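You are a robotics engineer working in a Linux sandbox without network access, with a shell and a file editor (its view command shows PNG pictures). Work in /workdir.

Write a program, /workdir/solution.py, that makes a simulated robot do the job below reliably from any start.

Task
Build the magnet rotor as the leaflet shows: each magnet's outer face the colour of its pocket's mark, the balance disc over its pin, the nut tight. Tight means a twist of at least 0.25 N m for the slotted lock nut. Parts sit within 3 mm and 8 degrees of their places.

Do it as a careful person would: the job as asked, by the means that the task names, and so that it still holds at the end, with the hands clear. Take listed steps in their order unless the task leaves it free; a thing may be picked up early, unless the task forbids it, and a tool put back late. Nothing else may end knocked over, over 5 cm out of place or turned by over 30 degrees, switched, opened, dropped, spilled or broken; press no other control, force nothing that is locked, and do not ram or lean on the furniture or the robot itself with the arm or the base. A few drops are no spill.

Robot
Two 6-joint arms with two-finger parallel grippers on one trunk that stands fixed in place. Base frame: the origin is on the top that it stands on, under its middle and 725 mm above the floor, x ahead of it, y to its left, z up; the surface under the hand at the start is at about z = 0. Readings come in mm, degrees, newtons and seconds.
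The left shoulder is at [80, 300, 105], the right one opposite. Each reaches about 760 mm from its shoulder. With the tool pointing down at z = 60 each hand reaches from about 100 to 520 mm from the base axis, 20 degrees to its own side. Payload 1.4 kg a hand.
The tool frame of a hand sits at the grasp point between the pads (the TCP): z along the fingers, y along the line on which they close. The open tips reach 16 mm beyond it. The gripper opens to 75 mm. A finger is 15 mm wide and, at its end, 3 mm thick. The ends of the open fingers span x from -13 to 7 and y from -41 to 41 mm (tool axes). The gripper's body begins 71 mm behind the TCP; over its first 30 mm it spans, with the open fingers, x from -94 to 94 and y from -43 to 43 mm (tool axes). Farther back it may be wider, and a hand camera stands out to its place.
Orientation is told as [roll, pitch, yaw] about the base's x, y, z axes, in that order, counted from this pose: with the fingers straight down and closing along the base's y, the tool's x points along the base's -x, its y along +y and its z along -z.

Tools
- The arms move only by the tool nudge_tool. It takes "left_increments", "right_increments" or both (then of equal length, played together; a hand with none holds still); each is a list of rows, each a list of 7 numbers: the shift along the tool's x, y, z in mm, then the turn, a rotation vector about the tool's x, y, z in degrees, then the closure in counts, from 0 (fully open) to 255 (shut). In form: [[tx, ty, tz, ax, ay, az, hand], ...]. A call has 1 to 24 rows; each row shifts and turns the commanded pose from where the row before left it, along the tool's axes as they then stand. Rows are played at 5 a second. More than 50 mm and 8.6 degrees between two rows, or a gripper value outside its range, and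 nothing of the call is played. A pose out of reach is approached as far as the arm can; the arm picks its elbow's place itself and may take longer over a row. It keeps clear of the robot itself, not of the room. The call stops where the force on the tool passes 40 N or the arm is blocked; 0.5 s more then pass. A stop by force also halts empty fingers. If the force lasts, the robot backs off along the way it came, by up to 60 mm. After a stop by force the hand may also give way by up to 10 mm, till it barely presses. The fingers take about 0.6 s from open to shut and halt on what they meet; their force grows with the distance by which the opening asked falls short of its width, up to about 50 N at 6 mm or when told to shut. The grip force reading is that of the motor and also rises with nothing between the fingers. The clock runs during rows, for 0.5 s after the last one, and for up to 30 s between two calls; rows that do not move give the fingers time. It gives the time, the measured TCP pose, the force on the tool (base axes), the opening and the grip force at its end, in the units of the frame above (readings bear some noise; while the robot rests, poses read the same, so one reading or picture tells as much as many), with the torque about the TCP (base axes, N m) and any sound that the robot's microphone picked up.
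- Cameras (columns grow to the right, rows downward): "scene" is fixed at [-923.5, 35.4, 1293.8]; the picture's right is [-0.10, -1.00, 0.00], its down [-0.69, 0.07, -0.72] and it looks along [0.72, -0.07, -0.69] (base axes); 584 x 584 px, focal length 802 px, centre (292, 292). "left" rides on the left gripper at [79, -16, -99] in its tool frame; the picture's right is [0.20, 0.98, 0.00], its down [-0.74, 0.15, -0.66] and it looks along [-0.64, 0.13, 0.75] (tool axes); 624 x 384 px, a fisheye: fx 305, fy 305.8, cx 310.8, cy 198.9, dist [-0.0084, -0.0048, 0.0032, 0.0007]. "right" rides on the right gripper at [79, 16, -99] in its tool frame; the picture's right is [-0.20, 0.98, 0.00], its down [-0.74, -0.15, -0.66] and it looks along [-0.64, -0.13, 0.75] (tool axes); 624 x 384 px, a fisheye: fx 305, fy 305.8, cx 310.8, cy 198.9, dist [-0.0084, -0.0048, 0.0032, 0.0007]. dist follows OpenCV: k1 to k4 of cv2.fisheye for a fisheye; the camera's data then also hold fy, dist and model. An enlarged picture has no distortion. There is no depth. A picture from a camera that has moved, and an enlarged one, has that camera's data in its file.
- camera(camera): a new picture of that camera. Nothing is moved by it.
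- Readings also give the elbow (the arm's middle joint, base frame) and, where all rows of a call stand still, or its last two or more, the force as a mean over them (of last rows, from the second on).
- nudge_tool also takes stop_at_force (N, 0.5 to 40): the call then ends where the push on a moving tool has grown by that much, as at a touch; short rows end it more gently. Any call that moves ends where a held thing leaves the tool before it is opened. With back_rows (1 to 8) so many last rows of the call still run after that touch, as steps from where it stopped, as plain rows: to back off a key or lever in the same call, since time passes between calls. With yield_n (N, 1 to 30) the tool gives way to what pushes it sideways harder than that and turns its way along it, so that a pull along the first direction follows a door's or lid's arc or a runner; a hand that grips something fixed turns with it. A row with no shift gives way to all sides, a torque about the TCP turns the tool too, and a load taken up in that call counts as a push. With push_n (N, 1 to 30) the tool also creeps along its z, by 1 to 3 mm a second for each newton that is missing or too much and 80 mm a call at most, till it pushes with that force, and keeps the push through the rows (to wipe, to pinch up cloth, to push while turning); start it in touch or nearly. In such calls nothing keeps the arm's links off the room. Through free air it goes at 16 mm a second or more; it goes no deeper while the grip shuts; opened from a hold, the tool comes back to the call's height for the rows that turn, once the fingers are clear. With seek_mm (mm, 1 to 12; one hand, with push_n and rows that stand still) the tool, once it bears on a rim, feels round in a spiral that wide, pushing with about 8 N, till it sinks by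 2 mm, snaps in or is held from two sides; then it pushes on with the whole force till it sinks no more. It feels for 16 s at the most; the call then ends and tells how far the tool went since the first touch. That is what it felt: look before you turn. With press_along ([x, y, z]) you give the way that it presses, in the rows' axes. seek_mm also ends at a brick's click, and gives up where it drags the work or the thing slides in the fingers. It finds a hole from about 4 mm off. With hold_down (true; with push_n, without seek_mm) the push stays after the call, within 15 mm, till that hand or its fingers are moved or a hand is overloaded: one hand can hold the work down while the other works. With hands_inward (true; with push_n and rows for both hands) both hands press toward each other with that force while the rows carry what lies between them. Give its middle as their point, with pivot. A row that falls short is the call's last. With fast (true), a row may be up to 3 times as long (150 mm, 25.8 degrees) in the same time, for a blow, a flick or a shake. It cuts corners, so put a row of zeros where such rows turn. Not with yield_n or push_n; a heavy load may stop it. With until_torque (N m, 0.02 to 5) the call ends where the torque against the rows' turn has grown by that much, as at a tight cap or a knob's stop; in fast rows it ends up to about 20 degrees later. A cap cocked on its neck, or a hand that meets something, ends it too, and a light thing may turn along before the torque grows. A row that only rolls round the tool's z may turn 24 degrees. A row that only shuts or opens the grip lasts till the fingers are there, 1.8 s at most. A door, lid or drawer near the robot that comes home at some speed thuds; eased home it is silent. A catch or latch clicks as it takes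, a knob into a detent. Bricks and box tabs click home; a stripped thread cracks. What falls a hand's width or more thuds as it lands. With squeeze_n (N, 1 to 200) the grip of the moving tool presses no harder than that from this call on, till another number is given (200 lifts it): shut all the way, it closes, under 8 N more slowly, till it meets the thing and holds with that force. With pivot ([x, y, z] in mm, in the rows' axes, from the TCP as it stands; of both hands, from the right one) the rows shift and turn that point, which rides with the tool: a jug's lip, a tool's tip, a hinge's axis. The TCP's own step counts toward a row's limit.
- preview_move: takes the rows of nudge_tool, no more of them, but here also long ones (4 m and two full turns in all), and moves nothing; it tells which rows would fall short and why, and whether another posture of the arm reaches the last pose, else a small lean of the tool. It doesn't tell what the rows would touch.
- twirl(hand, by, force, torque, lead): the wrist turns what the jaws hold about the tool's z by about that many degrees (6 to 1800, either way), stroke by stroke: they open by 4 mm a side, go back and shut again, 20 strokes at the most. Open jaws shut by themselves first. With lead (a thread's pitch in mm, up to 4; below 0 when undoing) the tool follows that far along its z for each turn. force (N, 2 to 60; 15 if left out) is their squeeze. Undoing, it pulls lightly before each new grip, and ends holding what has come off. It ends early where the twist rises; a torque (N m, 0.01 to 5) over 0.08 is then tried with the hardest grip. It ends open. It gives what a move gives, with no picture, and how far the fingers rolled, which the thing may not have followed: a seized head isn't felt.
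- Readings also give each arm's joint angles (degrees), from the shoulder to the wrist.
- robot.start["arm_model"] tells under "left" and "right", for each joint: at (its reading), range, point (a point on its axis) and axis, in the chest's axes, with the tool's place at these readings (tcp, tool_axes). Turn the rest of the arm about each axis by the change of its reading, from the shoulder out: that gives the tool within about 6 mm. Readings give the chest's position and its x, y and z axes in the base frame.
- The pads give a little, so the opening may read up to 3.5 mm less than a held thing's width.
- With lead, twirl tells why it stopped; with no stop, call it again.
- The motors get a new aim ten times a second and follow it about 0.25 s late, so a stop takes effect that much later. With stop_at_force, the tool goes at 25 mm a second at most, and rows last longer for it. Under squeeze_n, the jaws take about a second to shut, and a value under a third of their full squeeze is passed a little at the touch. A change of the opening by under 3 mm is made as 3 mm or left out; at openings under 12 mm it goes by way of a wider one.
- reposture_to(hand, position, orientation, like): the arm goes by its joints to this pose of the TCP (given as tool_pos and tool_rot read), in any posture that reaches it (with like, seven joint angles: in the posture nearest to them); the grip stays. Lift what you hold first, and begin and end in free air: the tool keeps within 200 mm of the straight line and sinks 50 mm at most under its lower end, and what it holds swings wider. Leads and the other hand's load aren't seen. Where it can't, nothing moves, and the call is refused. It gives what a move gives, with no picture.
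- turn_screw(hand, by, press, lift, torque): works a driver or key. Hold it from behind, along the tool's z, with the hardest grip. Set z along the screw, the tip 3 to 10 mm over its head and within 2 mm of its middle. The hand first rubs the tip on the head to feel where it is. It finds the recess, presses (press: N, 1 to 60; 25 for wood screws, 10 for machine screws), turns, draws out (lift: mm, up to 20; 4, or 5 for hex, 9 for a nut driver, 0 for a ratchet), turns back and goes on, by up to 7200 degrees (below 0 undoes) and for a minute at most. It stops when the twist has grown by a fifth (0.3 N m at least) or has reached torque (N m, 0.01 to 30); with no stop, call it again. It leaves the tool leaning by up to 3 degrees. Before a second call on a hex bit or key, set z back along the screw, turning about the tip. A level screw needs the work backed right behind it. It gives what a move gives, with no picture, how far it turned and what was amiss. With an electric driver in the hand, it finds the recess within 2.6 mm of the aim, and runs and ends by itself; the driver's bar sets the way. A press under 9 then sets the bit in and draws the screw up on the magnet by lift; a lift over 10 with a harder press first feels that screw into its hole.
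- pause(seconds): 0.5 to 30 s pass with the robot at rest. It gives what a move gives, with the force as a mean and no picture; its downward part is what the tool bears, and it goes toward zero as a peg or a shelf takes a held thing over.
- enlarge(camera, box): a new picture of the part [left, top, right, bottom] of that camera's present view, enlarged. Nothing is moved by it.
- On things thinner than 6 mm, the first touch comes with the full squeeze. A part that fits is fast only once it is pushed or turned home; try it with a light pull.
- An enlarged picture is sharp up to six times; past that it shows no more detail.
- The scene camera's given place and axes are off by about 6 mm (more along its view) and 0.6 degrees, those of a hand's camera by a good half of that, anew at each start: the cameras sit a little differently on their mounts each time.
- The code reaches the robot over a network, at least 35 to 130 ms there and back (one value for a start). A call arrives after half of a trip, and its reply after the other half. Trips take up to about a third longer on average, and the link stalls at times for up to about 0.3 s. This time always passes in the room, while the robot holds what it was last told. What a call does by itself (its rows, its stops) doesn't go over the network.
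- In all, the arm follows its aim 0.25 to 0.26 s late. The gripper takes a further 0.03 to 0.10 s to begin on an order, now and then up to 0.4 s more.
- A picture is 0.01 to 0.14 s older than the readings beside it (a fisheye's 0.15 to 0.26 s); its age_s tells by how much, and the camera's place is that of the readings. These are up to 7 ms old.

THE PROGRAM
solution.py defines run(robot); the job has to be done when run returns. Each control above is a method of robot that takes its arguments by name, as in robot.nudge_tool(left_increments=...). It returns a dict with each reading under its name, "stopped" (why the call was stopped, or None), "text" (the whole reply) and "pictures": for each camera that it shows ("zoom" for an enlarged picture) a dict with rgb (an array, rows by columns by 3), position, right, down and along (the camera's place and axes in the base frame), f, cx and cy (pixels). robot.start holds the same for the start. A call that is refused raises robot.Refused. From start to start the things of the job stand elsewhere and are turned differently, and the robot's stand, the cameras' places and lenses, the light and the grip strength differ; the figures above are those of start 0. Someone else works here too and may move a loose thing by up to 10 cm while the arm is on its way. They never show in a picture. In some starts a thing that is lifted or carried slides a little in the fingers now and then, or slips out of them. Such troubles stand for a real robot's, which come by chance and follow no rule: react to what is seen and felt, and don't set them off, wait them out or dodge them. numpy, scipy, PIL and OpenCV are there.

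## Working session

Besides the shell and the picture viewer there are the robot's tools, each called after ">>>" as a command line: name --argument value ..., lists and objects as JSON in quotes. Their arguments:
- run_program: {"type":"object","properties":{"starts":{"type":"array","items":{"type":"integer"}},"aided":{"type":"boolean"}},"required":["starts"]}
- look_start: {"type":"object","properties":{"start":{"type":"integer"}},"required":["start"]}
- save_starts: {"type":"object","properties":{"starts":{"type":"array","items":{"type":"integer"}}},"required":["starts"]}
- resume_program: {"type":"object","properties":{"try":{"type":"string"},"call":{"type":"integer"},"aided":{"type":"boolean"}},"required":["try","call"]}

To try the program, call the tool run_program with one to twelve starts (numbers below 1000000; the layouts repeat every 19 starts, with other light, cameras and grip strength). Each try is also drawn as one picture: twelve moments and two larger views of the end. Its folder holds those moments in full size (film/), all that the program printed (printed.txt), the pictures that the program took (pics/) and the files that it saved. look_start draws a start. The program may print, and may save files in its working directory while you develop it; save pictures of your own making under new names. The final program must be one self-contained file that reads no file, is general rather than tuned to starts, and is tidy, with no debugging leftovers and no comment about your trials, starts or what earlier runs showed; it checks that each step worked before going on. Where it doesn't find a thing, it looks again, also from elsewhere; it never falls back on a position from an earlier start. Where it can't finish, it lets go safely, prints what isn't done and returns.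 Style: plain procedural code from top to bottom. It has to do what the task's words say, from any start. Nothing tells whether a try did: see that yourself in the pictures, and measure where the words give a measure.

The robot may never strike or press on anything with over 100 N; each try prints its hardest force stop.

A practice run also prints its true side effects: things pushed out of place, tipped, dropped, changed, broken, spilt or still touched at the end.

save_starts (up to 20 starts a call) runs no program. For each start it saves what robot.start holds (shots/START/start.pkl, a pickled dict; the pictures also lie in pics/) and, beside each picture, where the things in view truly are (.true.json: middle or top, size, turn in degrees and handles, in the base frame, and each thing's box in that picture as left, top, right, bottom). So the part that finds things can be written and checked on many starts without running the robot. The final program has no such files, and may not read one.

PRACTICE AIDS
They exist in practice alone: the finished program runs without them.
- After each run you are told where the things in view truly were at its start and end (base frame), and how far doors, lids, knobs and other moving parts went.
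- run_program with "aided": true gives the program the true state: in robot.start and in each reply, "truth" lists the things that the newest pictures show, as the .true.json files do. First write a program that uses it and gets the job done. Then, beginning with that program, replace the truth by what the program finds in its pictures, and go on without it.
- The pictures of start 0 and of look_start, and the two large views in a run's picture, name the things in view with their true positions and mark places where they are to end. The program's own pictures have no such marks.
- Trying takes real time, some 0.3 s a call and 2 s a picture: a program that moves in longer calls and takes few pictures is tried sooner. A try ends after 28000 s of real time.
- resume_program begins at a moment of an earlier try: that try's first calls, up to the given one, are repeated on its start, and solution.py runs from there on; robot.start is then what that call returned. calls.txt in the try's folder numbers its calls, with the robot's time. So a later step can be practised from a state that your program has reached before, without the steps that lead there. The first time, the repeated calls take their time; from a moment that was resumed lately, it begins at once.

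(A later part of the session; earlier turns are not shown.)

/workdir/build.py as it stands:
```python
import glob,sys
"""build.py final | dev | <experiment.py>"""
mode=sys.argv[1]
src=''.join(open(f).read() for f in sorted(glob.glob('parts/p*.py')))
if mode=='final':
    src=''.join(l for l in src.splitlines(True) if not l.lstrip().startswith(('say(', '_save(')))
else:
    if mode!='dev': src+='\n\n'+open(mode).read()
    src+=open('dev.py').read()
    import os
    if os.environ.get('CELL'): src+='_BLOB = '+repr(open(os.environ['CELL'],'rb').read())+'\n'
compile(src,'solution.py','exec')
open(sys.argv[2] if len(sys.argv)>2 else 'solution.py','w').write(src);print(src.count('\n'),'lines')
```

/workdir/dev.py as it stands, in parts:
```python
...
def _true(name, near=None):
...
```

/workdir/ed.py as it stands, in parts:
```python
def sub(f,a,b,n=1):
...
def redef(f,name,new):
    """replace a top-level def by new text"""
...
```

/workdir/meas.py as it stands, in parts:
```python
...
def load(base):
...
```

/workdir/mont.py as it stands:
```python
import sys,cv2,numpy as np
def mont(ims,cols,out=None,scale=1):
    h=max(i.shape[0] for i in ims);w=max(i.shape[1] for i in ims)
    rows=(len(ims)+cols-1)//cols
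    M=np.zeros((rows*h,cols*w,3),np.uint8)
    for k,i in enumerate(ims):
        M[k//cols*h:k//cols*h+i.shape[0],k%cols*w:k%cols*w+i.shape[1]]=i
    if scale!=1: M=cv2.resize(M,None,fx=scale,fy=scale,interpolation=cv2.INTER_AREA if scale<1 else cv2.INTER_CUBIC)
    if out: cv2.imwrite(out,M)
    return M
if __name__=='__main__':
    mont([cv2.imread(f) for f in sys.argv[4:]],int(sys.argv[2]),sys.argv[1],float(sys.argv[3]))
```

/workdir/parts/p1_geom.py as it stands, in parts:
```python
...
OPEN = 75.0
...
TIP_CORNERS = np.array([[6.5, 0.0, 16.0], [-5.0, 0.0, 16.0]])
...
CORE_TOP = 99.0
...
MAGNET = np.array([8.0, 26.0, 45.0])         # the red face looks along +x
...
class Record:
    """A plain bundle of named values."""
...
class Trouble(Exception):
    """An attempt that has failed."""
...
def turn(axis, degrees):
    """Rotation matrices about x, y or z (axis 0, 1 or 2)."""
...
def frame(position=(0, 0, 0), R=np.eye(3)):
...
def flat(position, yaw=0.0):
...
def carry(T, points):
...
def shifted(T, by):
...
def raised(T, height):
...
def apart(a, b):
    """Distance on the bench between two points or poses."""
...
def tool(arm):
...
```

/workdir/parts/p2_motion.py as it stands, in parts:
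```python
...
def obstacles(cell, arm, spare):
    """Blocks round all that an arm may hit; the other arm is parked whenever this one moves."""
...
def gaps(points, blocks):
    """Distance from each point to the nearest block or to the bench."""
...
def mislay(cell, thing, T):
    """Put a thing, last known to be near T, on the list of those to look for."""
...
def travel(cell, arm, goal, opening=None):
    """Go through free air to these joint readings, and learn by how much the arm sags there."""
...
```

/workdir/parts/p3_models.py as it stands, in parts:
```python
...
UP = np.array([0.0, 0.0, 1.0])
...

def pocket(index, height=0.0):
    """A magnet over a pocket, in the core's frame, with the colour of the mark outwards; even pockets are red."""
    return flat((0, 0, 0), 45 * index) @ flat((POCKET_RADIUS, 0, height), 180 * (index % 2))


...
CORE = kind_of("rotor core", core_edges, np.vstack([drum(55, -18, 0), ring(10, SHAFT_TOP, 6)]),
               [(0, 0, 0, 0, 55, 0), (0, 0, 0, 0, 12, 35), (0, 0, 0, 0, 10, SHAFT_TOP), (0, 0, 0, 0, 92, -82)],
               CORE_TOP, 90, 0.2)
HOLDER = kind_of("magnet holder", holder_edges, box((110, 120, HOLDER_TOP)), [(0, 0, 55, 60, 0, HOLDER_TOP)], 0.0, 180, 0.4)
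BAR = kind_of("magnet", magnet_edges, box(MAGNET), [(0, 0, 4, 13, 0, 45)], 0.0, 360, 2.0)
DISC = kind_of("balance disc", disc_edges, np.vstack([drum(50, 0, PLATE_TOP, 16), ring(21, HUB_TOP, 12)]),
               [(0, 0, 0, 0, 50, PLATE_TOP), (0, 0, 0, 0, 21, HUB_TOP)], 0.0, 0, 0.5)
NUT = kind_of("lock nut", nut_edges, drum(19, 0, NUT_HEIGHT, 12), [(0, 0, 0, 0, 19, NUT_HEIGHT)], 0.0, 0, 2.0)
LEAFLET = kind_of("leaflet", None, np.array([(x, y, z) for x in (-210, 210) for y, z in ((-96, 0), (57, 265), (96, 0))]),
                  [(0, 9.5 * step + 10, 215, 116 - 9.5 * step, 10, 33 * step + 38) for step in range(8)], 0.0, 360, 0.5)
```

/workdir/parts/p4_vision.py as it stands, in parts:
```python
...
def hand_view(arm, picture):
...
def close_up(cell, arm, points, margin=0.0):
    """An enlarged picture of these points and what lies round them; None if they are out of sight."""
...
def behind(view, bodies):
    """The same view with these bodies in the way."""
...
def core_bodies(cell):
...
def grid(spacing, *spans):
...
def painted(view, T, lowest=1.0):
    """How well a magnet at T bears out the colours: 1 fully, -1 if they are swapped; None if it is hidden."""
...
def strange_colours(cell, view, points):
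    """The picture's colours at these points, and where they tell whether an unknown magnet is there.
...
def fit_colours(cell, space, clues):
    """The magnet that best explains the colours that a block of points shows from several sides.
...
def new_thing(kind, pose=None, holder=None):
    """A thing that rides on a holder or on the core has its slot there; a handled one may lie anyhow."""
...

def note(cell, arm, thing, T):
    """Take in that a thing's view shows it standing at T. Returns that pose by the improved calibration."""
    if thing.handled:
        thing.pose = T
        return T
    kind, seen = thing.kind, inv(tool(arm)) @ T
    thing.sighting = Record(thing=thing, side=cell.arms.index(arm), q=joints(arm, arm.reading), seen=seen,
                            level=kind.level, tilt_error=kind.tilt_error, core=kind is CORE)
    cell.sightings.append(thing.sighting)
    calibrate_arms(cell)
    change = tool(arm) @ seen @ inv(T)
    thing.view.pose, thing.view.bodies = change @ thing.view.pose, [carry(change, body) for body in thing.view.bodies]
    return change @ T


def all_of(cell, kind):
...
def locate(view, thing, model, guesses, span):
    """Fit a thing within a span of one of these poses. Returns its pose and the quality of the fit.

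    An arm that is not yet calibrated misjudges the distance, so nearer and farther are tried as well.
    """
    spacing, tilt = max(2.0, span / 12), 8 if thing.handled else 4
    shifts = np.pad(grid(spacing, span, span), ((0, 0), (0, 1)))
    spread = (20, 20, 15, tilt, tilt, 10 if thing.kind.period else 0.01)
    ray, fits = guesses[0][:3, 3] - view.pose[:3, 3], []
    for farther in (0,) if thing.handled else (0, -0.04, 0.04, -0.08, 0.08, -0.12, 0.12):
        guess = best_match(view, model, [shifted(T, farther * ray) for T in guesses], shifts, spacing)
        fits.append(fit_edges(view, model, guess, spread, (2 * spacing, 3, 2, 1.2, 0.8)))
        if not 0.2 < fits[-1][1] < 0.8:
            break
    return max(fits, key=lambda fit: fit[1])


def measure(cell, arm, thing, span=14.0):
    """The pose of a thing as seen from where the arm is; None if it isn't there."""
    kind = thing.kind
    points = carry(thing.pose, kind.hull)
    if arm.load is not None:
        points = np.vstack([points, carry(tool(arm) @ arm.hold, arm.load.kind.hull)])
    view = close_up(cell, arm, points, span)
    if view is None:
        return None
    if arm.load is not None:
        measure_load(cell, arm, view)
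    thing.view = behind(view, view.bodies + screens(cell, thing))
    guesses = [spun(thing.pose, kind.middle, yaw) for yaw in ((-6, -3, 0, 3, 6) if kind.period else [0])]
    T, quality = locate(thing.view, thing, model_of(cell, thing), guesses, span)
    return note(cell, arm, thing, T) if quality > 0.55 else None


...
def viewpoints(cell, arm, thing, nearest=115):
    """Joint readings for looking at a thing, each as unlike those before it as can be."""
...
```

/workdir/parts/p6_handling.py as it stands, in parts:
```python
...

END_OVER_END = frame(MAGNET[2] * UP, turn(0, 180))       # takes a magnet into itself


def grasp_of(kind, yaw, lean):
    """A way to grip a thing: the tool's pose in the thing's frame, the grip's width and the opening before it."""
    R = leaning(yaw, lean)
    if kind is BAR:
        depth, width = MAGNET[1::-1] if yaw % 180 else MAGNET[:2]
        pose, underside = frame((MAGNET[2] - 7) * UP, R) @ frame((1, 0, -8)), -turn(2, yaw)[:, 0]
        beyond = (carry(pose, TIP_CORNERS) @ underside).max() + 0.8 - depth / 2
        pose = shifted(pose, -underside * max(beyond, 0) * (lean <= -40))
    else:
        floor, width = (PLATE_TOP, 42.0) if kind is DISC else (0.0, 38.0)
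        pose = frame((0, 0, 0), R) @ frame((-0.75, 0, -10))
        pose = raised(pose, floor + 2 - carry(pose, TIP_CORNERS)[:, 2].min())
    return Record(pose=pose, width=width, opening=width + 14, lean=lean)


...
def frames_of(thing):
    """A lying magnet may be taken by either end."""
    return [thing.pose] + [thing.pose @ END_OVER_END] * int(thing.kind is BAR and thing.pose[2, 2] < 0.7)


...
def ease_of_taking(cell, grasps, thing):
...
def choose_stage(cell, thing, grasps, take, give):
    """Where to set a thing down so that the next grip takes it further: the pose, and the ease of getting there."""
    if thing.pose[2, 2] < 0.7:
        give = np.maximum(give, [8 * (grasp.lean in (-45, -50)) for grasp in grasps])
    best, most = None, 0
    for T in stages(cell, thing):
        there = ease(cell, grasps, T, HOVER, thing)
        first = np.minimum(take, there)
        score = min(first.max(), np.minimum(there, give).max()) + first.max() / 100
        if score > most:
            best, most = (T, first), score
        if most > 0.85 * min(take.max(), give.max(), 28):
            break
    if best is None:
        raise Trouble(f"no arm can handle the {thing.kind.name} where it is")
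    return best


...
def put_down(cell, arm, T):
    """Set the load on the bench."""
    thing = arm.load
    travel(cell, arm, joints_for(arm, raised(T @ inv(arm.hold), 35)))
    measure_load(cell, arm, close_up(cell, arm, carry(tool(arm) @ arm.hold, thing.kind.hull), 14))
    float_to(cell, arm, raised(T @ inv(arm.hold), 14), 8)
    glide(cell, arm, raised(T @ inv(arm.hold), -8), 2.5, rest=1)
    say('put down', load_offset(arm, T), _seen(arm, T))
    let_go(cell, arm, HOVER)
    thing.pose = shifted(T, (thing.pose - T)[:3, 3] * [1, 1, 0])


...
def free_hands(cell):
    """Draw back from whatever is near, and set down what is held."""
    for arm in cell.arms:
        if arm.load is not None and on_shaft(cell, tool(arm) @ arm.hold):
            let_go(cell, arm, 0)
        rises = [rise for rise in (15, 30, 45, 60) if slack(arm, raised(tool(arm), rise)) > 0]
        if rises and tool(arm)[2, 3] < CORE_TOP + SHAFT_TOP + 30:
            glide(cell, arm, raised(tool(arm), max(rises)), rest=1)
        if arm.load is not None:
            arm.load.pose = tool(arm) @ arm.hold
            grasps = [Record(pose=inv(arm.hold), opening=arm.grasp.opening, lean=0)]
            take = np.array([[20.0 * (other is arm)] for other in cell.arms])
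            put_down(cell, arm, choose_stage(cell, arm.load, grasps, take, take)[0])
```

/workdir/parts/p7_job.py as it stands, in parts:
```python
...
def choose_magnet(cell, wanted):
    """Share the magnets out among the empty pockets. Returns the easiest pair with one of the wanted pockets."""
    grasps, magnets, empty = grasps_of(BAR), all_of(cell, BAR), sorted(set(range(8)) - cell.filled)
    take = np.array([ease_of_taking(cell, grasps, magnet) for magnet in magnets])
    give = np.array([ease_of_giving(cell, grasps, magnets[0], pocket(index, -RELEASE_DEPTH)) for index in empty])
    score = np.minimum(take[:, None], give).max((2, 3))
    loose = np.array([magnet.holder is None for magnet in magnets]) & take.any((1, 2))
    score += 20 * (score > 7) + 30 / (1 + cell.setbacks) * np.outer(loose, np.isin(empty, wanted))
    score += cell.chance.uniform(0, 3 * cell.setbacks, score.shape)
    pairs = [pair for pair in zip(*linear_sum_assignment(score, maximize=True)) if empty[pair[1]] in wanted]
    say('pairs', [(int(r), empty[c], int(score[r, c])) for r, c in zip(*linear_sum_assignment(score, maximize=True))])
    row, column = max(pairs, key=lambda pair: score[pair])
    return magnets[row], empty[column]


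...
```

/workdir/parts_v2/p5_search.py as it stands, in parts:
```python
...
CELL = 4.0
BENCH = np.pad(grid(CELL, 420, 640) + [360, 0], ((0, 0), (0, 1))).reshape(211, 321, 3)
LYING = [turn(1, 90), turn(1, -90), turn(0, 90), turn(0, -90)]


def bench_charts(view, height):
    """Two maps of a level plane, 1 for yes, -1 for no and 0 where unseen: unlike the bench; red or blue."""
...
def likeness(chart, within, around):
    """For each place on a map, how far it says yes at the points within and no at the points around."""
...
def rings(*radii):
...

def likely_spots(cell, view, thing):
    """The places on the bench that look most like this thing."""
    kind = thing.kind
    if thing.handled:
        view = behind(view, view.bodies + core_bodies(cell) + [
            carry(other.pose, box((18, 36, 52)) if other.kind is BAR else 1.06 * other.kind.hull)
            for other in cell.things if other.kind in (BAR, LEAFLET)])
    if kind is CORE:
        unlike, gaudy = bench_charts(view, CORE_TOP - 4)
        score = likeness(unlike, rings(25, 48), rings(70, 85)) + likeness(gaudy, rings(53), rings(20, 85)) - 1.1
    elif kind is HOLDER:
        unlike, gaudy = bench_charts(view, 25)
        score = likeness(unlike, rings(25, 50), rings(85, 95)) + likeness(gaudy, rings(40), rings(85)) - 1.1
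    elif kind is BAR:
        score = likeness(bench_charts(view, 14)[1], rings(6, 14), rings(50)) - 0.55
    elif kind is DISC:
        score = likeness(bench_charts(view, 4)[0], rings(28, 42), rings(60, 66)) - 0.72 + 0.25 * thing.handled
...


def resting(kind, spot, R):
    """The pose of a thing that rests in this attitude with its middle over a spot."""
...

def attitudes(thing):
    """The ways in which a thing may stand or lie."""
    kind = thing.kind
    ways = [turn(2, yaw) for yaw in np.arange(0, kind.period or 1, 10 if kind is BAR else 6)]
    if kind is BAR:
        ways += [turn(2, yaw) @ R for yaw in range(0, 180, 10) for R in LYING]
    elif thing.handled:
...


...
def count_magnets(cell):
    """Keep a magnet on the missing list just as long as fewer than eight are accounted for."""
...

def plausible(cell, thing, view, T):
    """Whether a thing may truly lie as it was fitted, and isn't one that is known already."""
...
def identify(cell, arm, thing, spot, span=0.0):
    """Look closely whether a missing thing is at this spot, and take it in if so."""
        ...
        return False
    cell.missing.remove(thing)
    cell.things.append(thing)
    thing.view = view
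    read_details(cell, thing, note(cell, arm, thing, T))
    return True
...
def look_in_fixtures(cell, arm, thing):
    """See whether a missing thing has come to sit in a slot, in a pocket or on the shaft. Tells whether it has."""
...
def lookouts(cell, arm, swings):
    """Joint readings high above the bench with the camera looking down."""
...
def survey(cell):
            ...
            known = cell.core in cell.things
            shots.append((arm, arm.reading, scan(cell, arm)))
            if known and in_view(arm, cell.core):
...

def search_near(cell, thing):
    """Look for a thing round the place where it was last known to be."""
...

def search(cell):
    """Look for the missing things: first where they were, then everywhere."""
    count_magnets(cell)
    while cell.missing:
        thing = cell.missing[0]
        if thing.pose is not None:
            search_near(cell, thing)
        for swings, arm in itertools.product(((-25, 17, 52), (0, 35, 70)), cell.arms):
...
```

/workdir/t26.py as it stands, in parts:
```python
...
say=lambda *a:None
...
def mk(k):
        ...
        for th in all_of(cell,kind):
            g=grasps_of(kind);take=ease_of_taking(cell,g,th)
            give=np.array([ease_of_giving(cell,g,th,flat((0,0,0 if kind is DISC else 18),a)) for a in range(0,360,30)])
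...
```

View /workdir/start0/pics/000_scene.png

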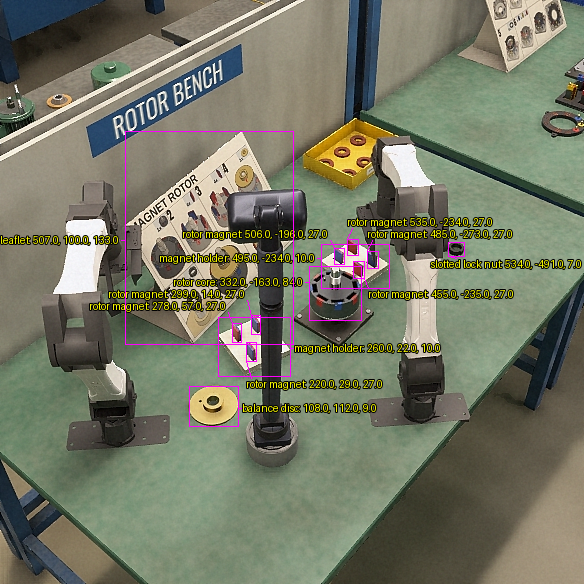

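```bash
cd /workdir && cp -r parts parts_v3 && cat > tmp/edit7.py <<'EOF'
import sys; sys.path.insert(0,'/workdir')
from ed import *
sub('p5','LYING = [turn(1, 90), turn(1, -90), turn(0, 90), turn(0, -90)]\n','')
sub('p6','# takes a magnet into itself\n','# takes a magnet into itself\nLYING = [turn(1, 90), turn(1, -90), turn(0, 90), turn(0, -90)]\n')
sub('p6','END_OVER_END = frame(MAGNET[2] * UP, turn(0, 180))       # takes a magnet into itself\n','')
sub('p3','''def pocket(index''','''def either_way(T):
    """The two poses that a magnet can be said to have, the one with its z axis more upwards first."""
    return sorted([T, T @ frame(MAGNET[2] * UP, turn(0, 180))], key=lambda T: -T[2, 2])


def pocket(index''')
sub('p6','''    return [thing.pose] + [thing.pose @ END_OVER_END] * int(thing.kind is BAR and thing.pose[2, 2] < 0.7)''',
'''    return either_way(thing.pose) if thing.kind is BAR and thing.pose[2, 2] < 0.7 else [thing.pose]''')
redef('p5','likely_spots','''
def peaks(score):
    """Up to three places on the bench, well apart, where a map is highest and above zero."""
    spots = []
    while score.max() > 0 and len(spots) < 3:
        spots.append(BENCH[np.unravel_index(score.argmax(), score.shape)])
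        say('spot', spots[-1], score.max())
        score[norm(BENCH - spots[-1], axis=-1) < 60] = 0
    return spots


def likely_spots(cell, view, thing):
    """The places on the bench that look most like the core, a holder, the disc or the nut."""
    kind = thing.kind
    if thing.handled:
        leaflets = [carry(leaflet.pose, 1.06 * LEAFLET.hull) for leaflet in all_of(cell, LEAFLET)]
        view = behind(view, view.bodies + core_bodies(cell) + leaflets)
    unlike, gaudy = bench_charts(view, {CORE: CORE_TOP - 4, HOLDER: 25, DISC: 4, NUT: 7}[kind])
    if kind is CORE:
        return peaks(likeness(unlike, rings(25, 48), rings(70, 85)) + likeness(gaudy, rings(53), rings(20, 85)) - 1.1)
    if kind is HOLDER:
        return peaks(likeness(unlike, rings(25, 50), rings(85, 95)) + likeness(gaudy, rings(40), rings(85)) - 1.1)
    if kind is DISC:
        return peaks(likeness(unlike, rings(28, 42), rings(60, 66)) - 0.72 + 0.25 * thing.handled)
    return peaks(likeness(unlike, rings(14), rings(32, 38)) - 0.75 + 0.25 * thing.handled)


def magnet_spots(cell, view):
    """The places, on the core or lower down, that show red or blue which belongs to nothing known."""
    spots = []
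    for height, middle, reach in ((CORE_TOP + 6, cell.core.pose[:3, 3] * [1, 1, 0], 75), (14, (100, 0, 0), 650)):
        colours, telling = strange_colours(cell, view, BENCH + height * UP)
        area = CELL**2 * np.float32(abs(colours) * telling * (norm(BENCH - middle, axis=-1) < reach))
        spots += [spot + height * UP for spot in peaks(121 * cv2.blur(area, (11, 11)) - 100)]
    return spots
''')
redef('p5','attitudes','''
def attitudes(thing):
    """The ways in which a thing may stand; one that was dropped may lean on another."""
    ways = [turn(2, yaw) for yaw in np.arange(0, thing.kind.period or 1, 6)]
    return ways + [turn(2, yaw) @ turn(1, tilt) for yaw in range(0, 360, 30) for tilt in (12, 24)] * thing.handled
''')
redef('p5','plausible','''
def plausible(cell, thing, T):
    """Whether a thing may truly lie as it was fitted, and isn't one that is known already."""
    if thing.handled:
        lowest = carry(T, thing.kind.hull)[:, 2].min()
        return -12 < lowest < (CORE_TOP + 25 if apart(T, cell.core.pose) < 75 else 52)
    twin = any(apart(T, other.pose) < 105 for other in all_of(cell, thing.kind))
    return abs(T[2, 3] - thing.kind.level) < 70 and T[2, 2] > 0.98 and not twin
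''')
sub('p5','plausible(cell, thing, view, T)','plausible(cell, thing, T)')
sub('p5','''    cell.missing.remove(thing)
    cell.things.append(thing)
    thing.view = view
''','''    recover(cell, thing)
    thing.view = view
''')
sub('p5','''            cell.missing.remove(thing)
            cell.things.append(thing)
''','''            recover(cell, thing)
''')
sub('p5','''def plausible(''','''def recover(cell, thing):
    cell.missing.remove(thing)
    cell.things.append(thing)


def plausible(''')
redef('p5','scan','''
def scan(cell, arm, things):
    """Take a wide picture and follow up whatever in it may be one of these missing things."""
    picture = cell.robot.camera(camera=arm.name)["pictures"][arm.name]
    for thing in things:
        for spot in likely_spots(cell, hand_view(arm, picture), thing):
            taken = any(apart(spot, other.pose) < other.kind.radius * 0.8
                        for other in cell.things if other.kind is not LEAFLET)
            if (thing.handled or not taken) and identify(cell, arm, thing, spot):
                break
    return picture


def make_out_magnet(cell, magnet, spot):
    """Look at a spot from several sides for a missing magnet, however it lies, and take it in if it is there."""
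    space, clues = (grid(2.0, 56, 56, 36) + spot + 14 * UP).reshape(57, 57, 37, 3), []
    for arm, q in stations(cell, new_thing(BAR, flat(spot - BAR.middle)), 130)[:6]:
        travel(cell, arm, q, OPEN)
        if look_in_fixtures(cell, arm, magnet):
            return
        view = close_up(cell, arm, space[::56, ::56, ::36].reshape(-1, 3))
        clues.append((view.pose[:3, 3], *strange_colours(cell, view, space)))
        if len(clues) >= 3:
            T, hits, misses = fit_colours(cell, space, clues)
            say('colours', spot, carry(T, BAR.middle), T[2, :3], hits, misses, _true('magnet', carry(T, BAR.middle)))
            if (hits > 100).sum() >= 2 and hits.sum() > 4 * misses.sum() and plausible(cell, magnet, T):
                recover(cell, magnet)
                note(cell, arm, magnet, either_way(T)[0])
                return
''')
sub('p5','scan(cell, arm)))','scan(cell, arm, list(cell.missing))))')
redef('p5','search_near','''
def stations(cell, thing, nearest):
    """Arms and joint readings for looking at a thing, those of the nearer arm first."""
    arms = sorted(cell.arms, key=lambda arm: apart(arm.foot, thing.pose))
    return [(arm, q) for arm in arms for q in viewpoints(cell, arm, thing, nearest)]


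def search_for(cell, thing):
    """Look for a missing thing: first round the place where it was last known to be, then everywhere."""
    looks, hints, checked = [], [], []
    if thing.pose is not None:
        below = thing.pose[:3, 3] * [1, 1, 0]
        by_core = thing.handled and apart(below, cell.core.pose) < 110
        looks = stations(cell, cell.core if by_core else new_thing(thing.kind, flat(below)), 200)[:5]
        hints = [below] * thing.handled + [cell.core.pose[:3, 3]] * int(by_core)
    for swings, arm in itertools.product(((-25, 17, 52), (0, 35, 70)), cell.arms):
        looks += [(arm, q) for q in lookouts(cell, arm, swings)]
    for arm, q in looks:
        travel(cell, arm, q, OPEN)
        if thing.handled and look_in_fixtures(cell, arm, thing):
            return
        picture = scan(cell, arm, [thing] * (thing.kind is not BAR))
        for spot in magnet_spots(cell, hand_view(arm, picture)) if thing.kind is BAR else hints:
            if thing in cell.missing and thing.kind is not BAR:
                identify(cell, arm, thing, spot, 40)
            elif thing in cell.missing and all(norm(spot - old) > 40 for old in checked):
                checked.append(spot)
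                make_out_magnet(cell, thing, spot)
        if thing not in cell.missing:
            return
    raise Trouble(f"the {thing.kind.name} is not to be found")
''')
redef('p5','search','''
def search(cell):
    count_magnets(cell)
    while cell.missing:
        search_for(cell, cell.missing[0])
        count_magnets(cell)
''')
sub('p4','''def note(cell, arm, thing, T):
    """Take in that a thing's view shows it standing at T. Returns that pose by the improved calibration."""
    if thing.handled:
        thing.pose = T
        return T
''','''def squared_up(kind, T):
    """A pose with the axis that is nearly upright, if there is one, made quite so."""
    axis = T[:3, abs(T[2, :3]).argmax()]
    tilt = np.cross(axis * np.sign(axis[2]), UP)
    R = Rotation.from_rotvec(tilt * (norm(tilt) < 0.12)).as_matrix()
    return frame(carry(T, kind.middle), R @ T[:3, :3]) @ frame(-kind.middle)


def note(cell, arm, thing, T):
    """Take in that a thing's view shows it at T. Returns that pose by the improved calibration.

    For planning, a loose thing is lifted out of whatever it seems to have sunk into.
    """
    if thing.handled:
        T = squared_up(thing.kind, T)
        thing.pose = raised(T, np.clip(-gaps(carry(T, thing.kind.hull), obstacles(cell, arm, thing)).min(), 0, 4))
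        return T
''')
sub('p4','''    spacing, tilt = max(2.0, span / 12), 8 if thing.handled else 4
''','''    spacing, tilt = max(2.0, span / 12), 8 if thing.handled else 4
''')
sub('p4','''    spread = (20, 20, 15, tilt, tilt, 10 if thing.kind.period else 0.01)
''','''    spread = (3, 3, 3, 6, 6, 6) if thing.kind is BAR else (20, 20, 15, tilt, tilt, 10 if thing.kind.period else 0.01)
''')
sub('p4','''    return note(cell, arm, thing, T) if quality > 0.55 else None''',
'''    coloured = kind is not BAR or (painted(thing.view, T) or 0) > 0.6
    return note(cell, arm, thing, T) if quality > 0.55 and coloured else None''')
redef('p6','grasps_of','''
def end_grasp(yaw, lean):
    """A way to grip a magnet by its two ends when it lies with the side at this yaw underneath."""
    pose = frame(BAR.middle, turn(2, yaw + lean) @ turn(1, 90) @ turn(2, 90)) @ frame((1, 0, -12))
    return Record(pose=above_underside(pose, yaw), width=MAGNET[2], opening=MAGNET[2] + 14, lean=90)


def grasps_of(kind):
    """The grips with a lean of -40 and beyond are those for a magnet that lies on its side."""
    if kind is BAR:
        leans, yaws = [*range(-30, 51, 5), -40, -45, -50, -60, -75, -90, -105], range(0, 360, 90)
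        return ([grasp_of(kind, yaw, lean) for yaw in yaws for lean in leans]
                + [end_grasp(yaw, lean) for yaw in yaws for lean in range(-30, 31, 15)])
    return [grasp_of(kind, yaw, lean) for yaw in range(0, 360, 10) for lean in range(-20, 51, 5)]
''')
sub('p6','''def grasp_of(kind''','''def above_underside(pose, yaw):
    """Draw the tool back until its tips stop short of the magnet's side at this yaw."""
    down = turn(2, yaw)[:, 0]
    beyond = (carry(pose, TIP_CORNERS) @ down).max() + 0.8 - abs(down) @ MAGNET / 2
    return shifted(pose, -down * max(beyond, 0))


def grasp_of(kind''')
sub('p6','''        depth, width = MAGNET[1::-1] if yaw % 180 else MAGNET[:2]
        pose, underside = frame((MAGNET[2] - 7) * UP, R) @ frame((1, 0, -8)), -turn(2, yaw)[:, 0]
        beyond = (carry(pose, TIP_CORNERS) @ underside).max() + 0.8 - depth / 2
        pose = shifted(pose, -underside * max(beyond, 0) * (lean <= -40))
''','''        pose, width = frame((MAGNET[2] - 7) * UP, R) @ frame((1, 0, -8)), MAGNET[0 if yaw % 180 else 1]
        pose = above_underside(pose, yaw + 180) if lean <= -40 else pose
''')
sub('p6','''            arm.load.pose = tool(arm) @ arm.hold
            grasps =''','''            thing = arm.load
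            thing.pose = tool(arm) @ arm.hold
            grasps =''')
sub('p6','''            put_down(cell, arm, choose_stage(cell, arm.load, grasps, take, take)[0])''',
'''            put_down(cell, arm, choose_stage(cell, thing, grasps, take, take)[0])
            mislay(cell, thing, thing.pose)''')
sub('p6','''    if best is None:
        raise Trouble(f"no arm can handle''','''    if best is None:
        if thing.handled and take.max() == 0:
            mislay(cell, thing, thing.pose)
        raise Trouble(f"no arm can handle''')
EOF
python tmp/edit7.py && python build.py dev && grep -n "END_OVER_END\|search_near" parts/*.py; cat t26.py | head -50
```

```text
2154 lines
from off import *
import off
say=lambda *a:None
L=pickle.load(open('tmp/layouts.pkl','rb'))
def mk(k):
    cell=Record(arms=[],things=[],sightings=[],missing=[],filled=set(),pin=0,chance=np.random.default_rng(0),setbacks=0)
    for name,side in (('left',1),('right',-1)):
        cell.arms.append(Record(name=name,foot=np.array([60.,300.*side,0]),errors=np.zeros(9),load=None,tried=[],parked=PARKED+[40*side,0,0,0,0,0],mount=frame((79,-16*side,-99))))
    K={'rotor magnet':BAR,'balance disc':DISC,'slotted lock nut':NUT,'magnet holder':HOLDER,'rotor core':CORE,'leaflet':LEAFLET}
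    for t in L[k][1]:
        kind=K.get(t['name'])
        if kind is None: continue
        z={CORE.name:99,BAR.name:4.5}.get(kind.name,0)
        th=new_thing(kind,flat(t['centre'][:2]+[z],t['yaw']));cell.things.append(th)
        if kind is CORE: cell.core=th
    return cell
if __name__=='__main__':
  for k in range(19):
    cell=mk(k);s=f'{k:2d} core {cell.core.pose[:2,3]}'
    for kind in (DISC,NUT):
        for th in all_of(cell,kind):
            g=grasps_of(kind);take=ease_of_taking(cell,g,th)
            give=np.array([ease_of_giving(cell,g,th,flat((0,0,0 if kind is DISC else 18),a)) for a in range(0,360,30)])
            s+=f' | {kind.name[-4:]} {th.pose[:2,3]} take {take.max():.0f}({(take>0).sum()}) direct {np.minimum(take,give).max():.0f}'
    g=grasps_of(BAR);M=all_of(cell,BAR)
    take=np.array([ease_of_taking(cell,g,m) for m in M]);give=np.array([ease_of_giving(cell,g,M[0],pocket(i,-22)) for i in range(8)])
    sc=np.minimum(take[:,None],give).max((2,3));r,c=linear_sum_assignment(sc+20*(sc>7),maximize=True)
    print(s,'| take',take.max((1,2)).astype(int),'give',give.max((1,2)).astype(int),'pairs',sc[r,c].astype(int))
```

```bash
cd /workdir && cat > tmp/edit8.py <<'EOF'
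import sys; sys.path.insert(0,'/workdir')
from ed import *
sub('p7','''    score += 20 * (score > 7) + 30 / (1 + cell.setbacks) * np.outer(loose, np.isin(empty, wanted))
''','''    urgency = 25 * (score > 0) + 30 / (1 + cell.setbacks) * loose[:, None]
    score += 20 * (score > 7) + urgency * np.isin(empty, wanted)
''')
EOF
python tmp/edit8.py
cat > e10.py <<'EOF'
# dev only: let go of each part once on purpose, to practise the recovery
_X = Record(armed=False, calls=None, rng=None)
_persist0, _grip0, _play0 = persist, grip, play
def persist(cell, step, *details):
    _X.armed = True
    return _persist0(cell, step, *details)
def grip(cell, arm, thing, grasp, T):
    on = thing.holder is cell.core
    _grip0(cell, arm, thing, grasp, T)
    if _X.rng is None: _X.rng = np.random.default_rng(int(abs(T[:3, 3]).sum() * 1000))
    _X.calls = None
    if _X.armed and not on:
        _X.armed = False
        _X.calls = 'lift' if _X.rng.random() < .7 else 'carry'
        _X.first = True
def play(cell, arm, path, rest=0, **o):
    path = np.reshape(path, (-1, 6))
    if arm.load is not None and _X.calls and (_X.calls == 'lift' or not _X.first and len(path) >= 7):
        n = int(_X.rng.integers(min(3, len(path) - 1), len(path) + 1)) if _X.calls == 'lift' else int(_X.rng.integers(1, len(path)))
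        say('DROP', _X.calls, n, len(path)); _X.calls = None
        _play0(cell, arm, path[:n], 0)
        arm.opening = arm.grasp.width + 3
        _play0(cell, arm, path[n:n + 1], 2)
        arm.opening = 0
        _play0(cell, arm, [], 3)
        return _play0(cell, arm, path[n + 1:], rest, **o)
    _X.first = False
    return _play0(cell, arm, path, rest, **o)
EOF
python build.py e10.py && python - <<'EOF'
import sys; sys.path.insert(0,'/workdir')
from t26 import *
import off,time
cell=mk(0)
g=grasps_of(BAR)
m=all_of(cell,BAR)[0]
for R in LYING:
    m.pose=resting(BAR,np.array([400,-330,0.]),R); m.holder=None
    t=time.time();e=ease_of_taking(cell,g,m)
    print(R[2],[(int(x.width),x.lean,int(s)) for x,s in zip(g,e.max(0)) if s>0],time.time()-t)
EOF
```

```text
2185 lines
[-1.  0.  0.] [(26, -40, 2), (26, -45, 15), (26, -50, 16), (26, -60, 19), (26, -75, 22), (26, -90, 23), (45, 90, 19), (45, 90, 22), (45, 90, 23), (45, 90, 22), (45, 90, 16)] 0.05556011199951172
[1. 0. 0.] [(26, -40, 2), (26, -45, 15), (26, -50, 16), (26, -60, 19), (26, -75, 22), (26, -90, 23), (45, 90, 19), (45, 90, 22), (45, 90, 23), (45, 90, 22), (45, 90, 16)] 0.05474352836608887
[0. 1. 0.] [(8, -60, 22), (8, -75, 26), (8, -90, 31), (8, -105, 22), (8, -50, 15), (8, -60, 21), (8, -75, 26), (8, -90, 31), (8, -105, 26), (45, 90, 22), (45, 90, 26), (45, 90, 31)] 0.05366659164428711
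[ 0. -1.  0.] [(8, -60, 22), (8, -75, 26), (8, -90, 31), (8, -105, 22), (8, -50, 15), (8, -60, 22), (8, -75, 26), (8, -90, 31), (8, -105, 26), (45, 90, 22), (45, 90, 26), (45, 90, 31)] 0.05556154251098633
```

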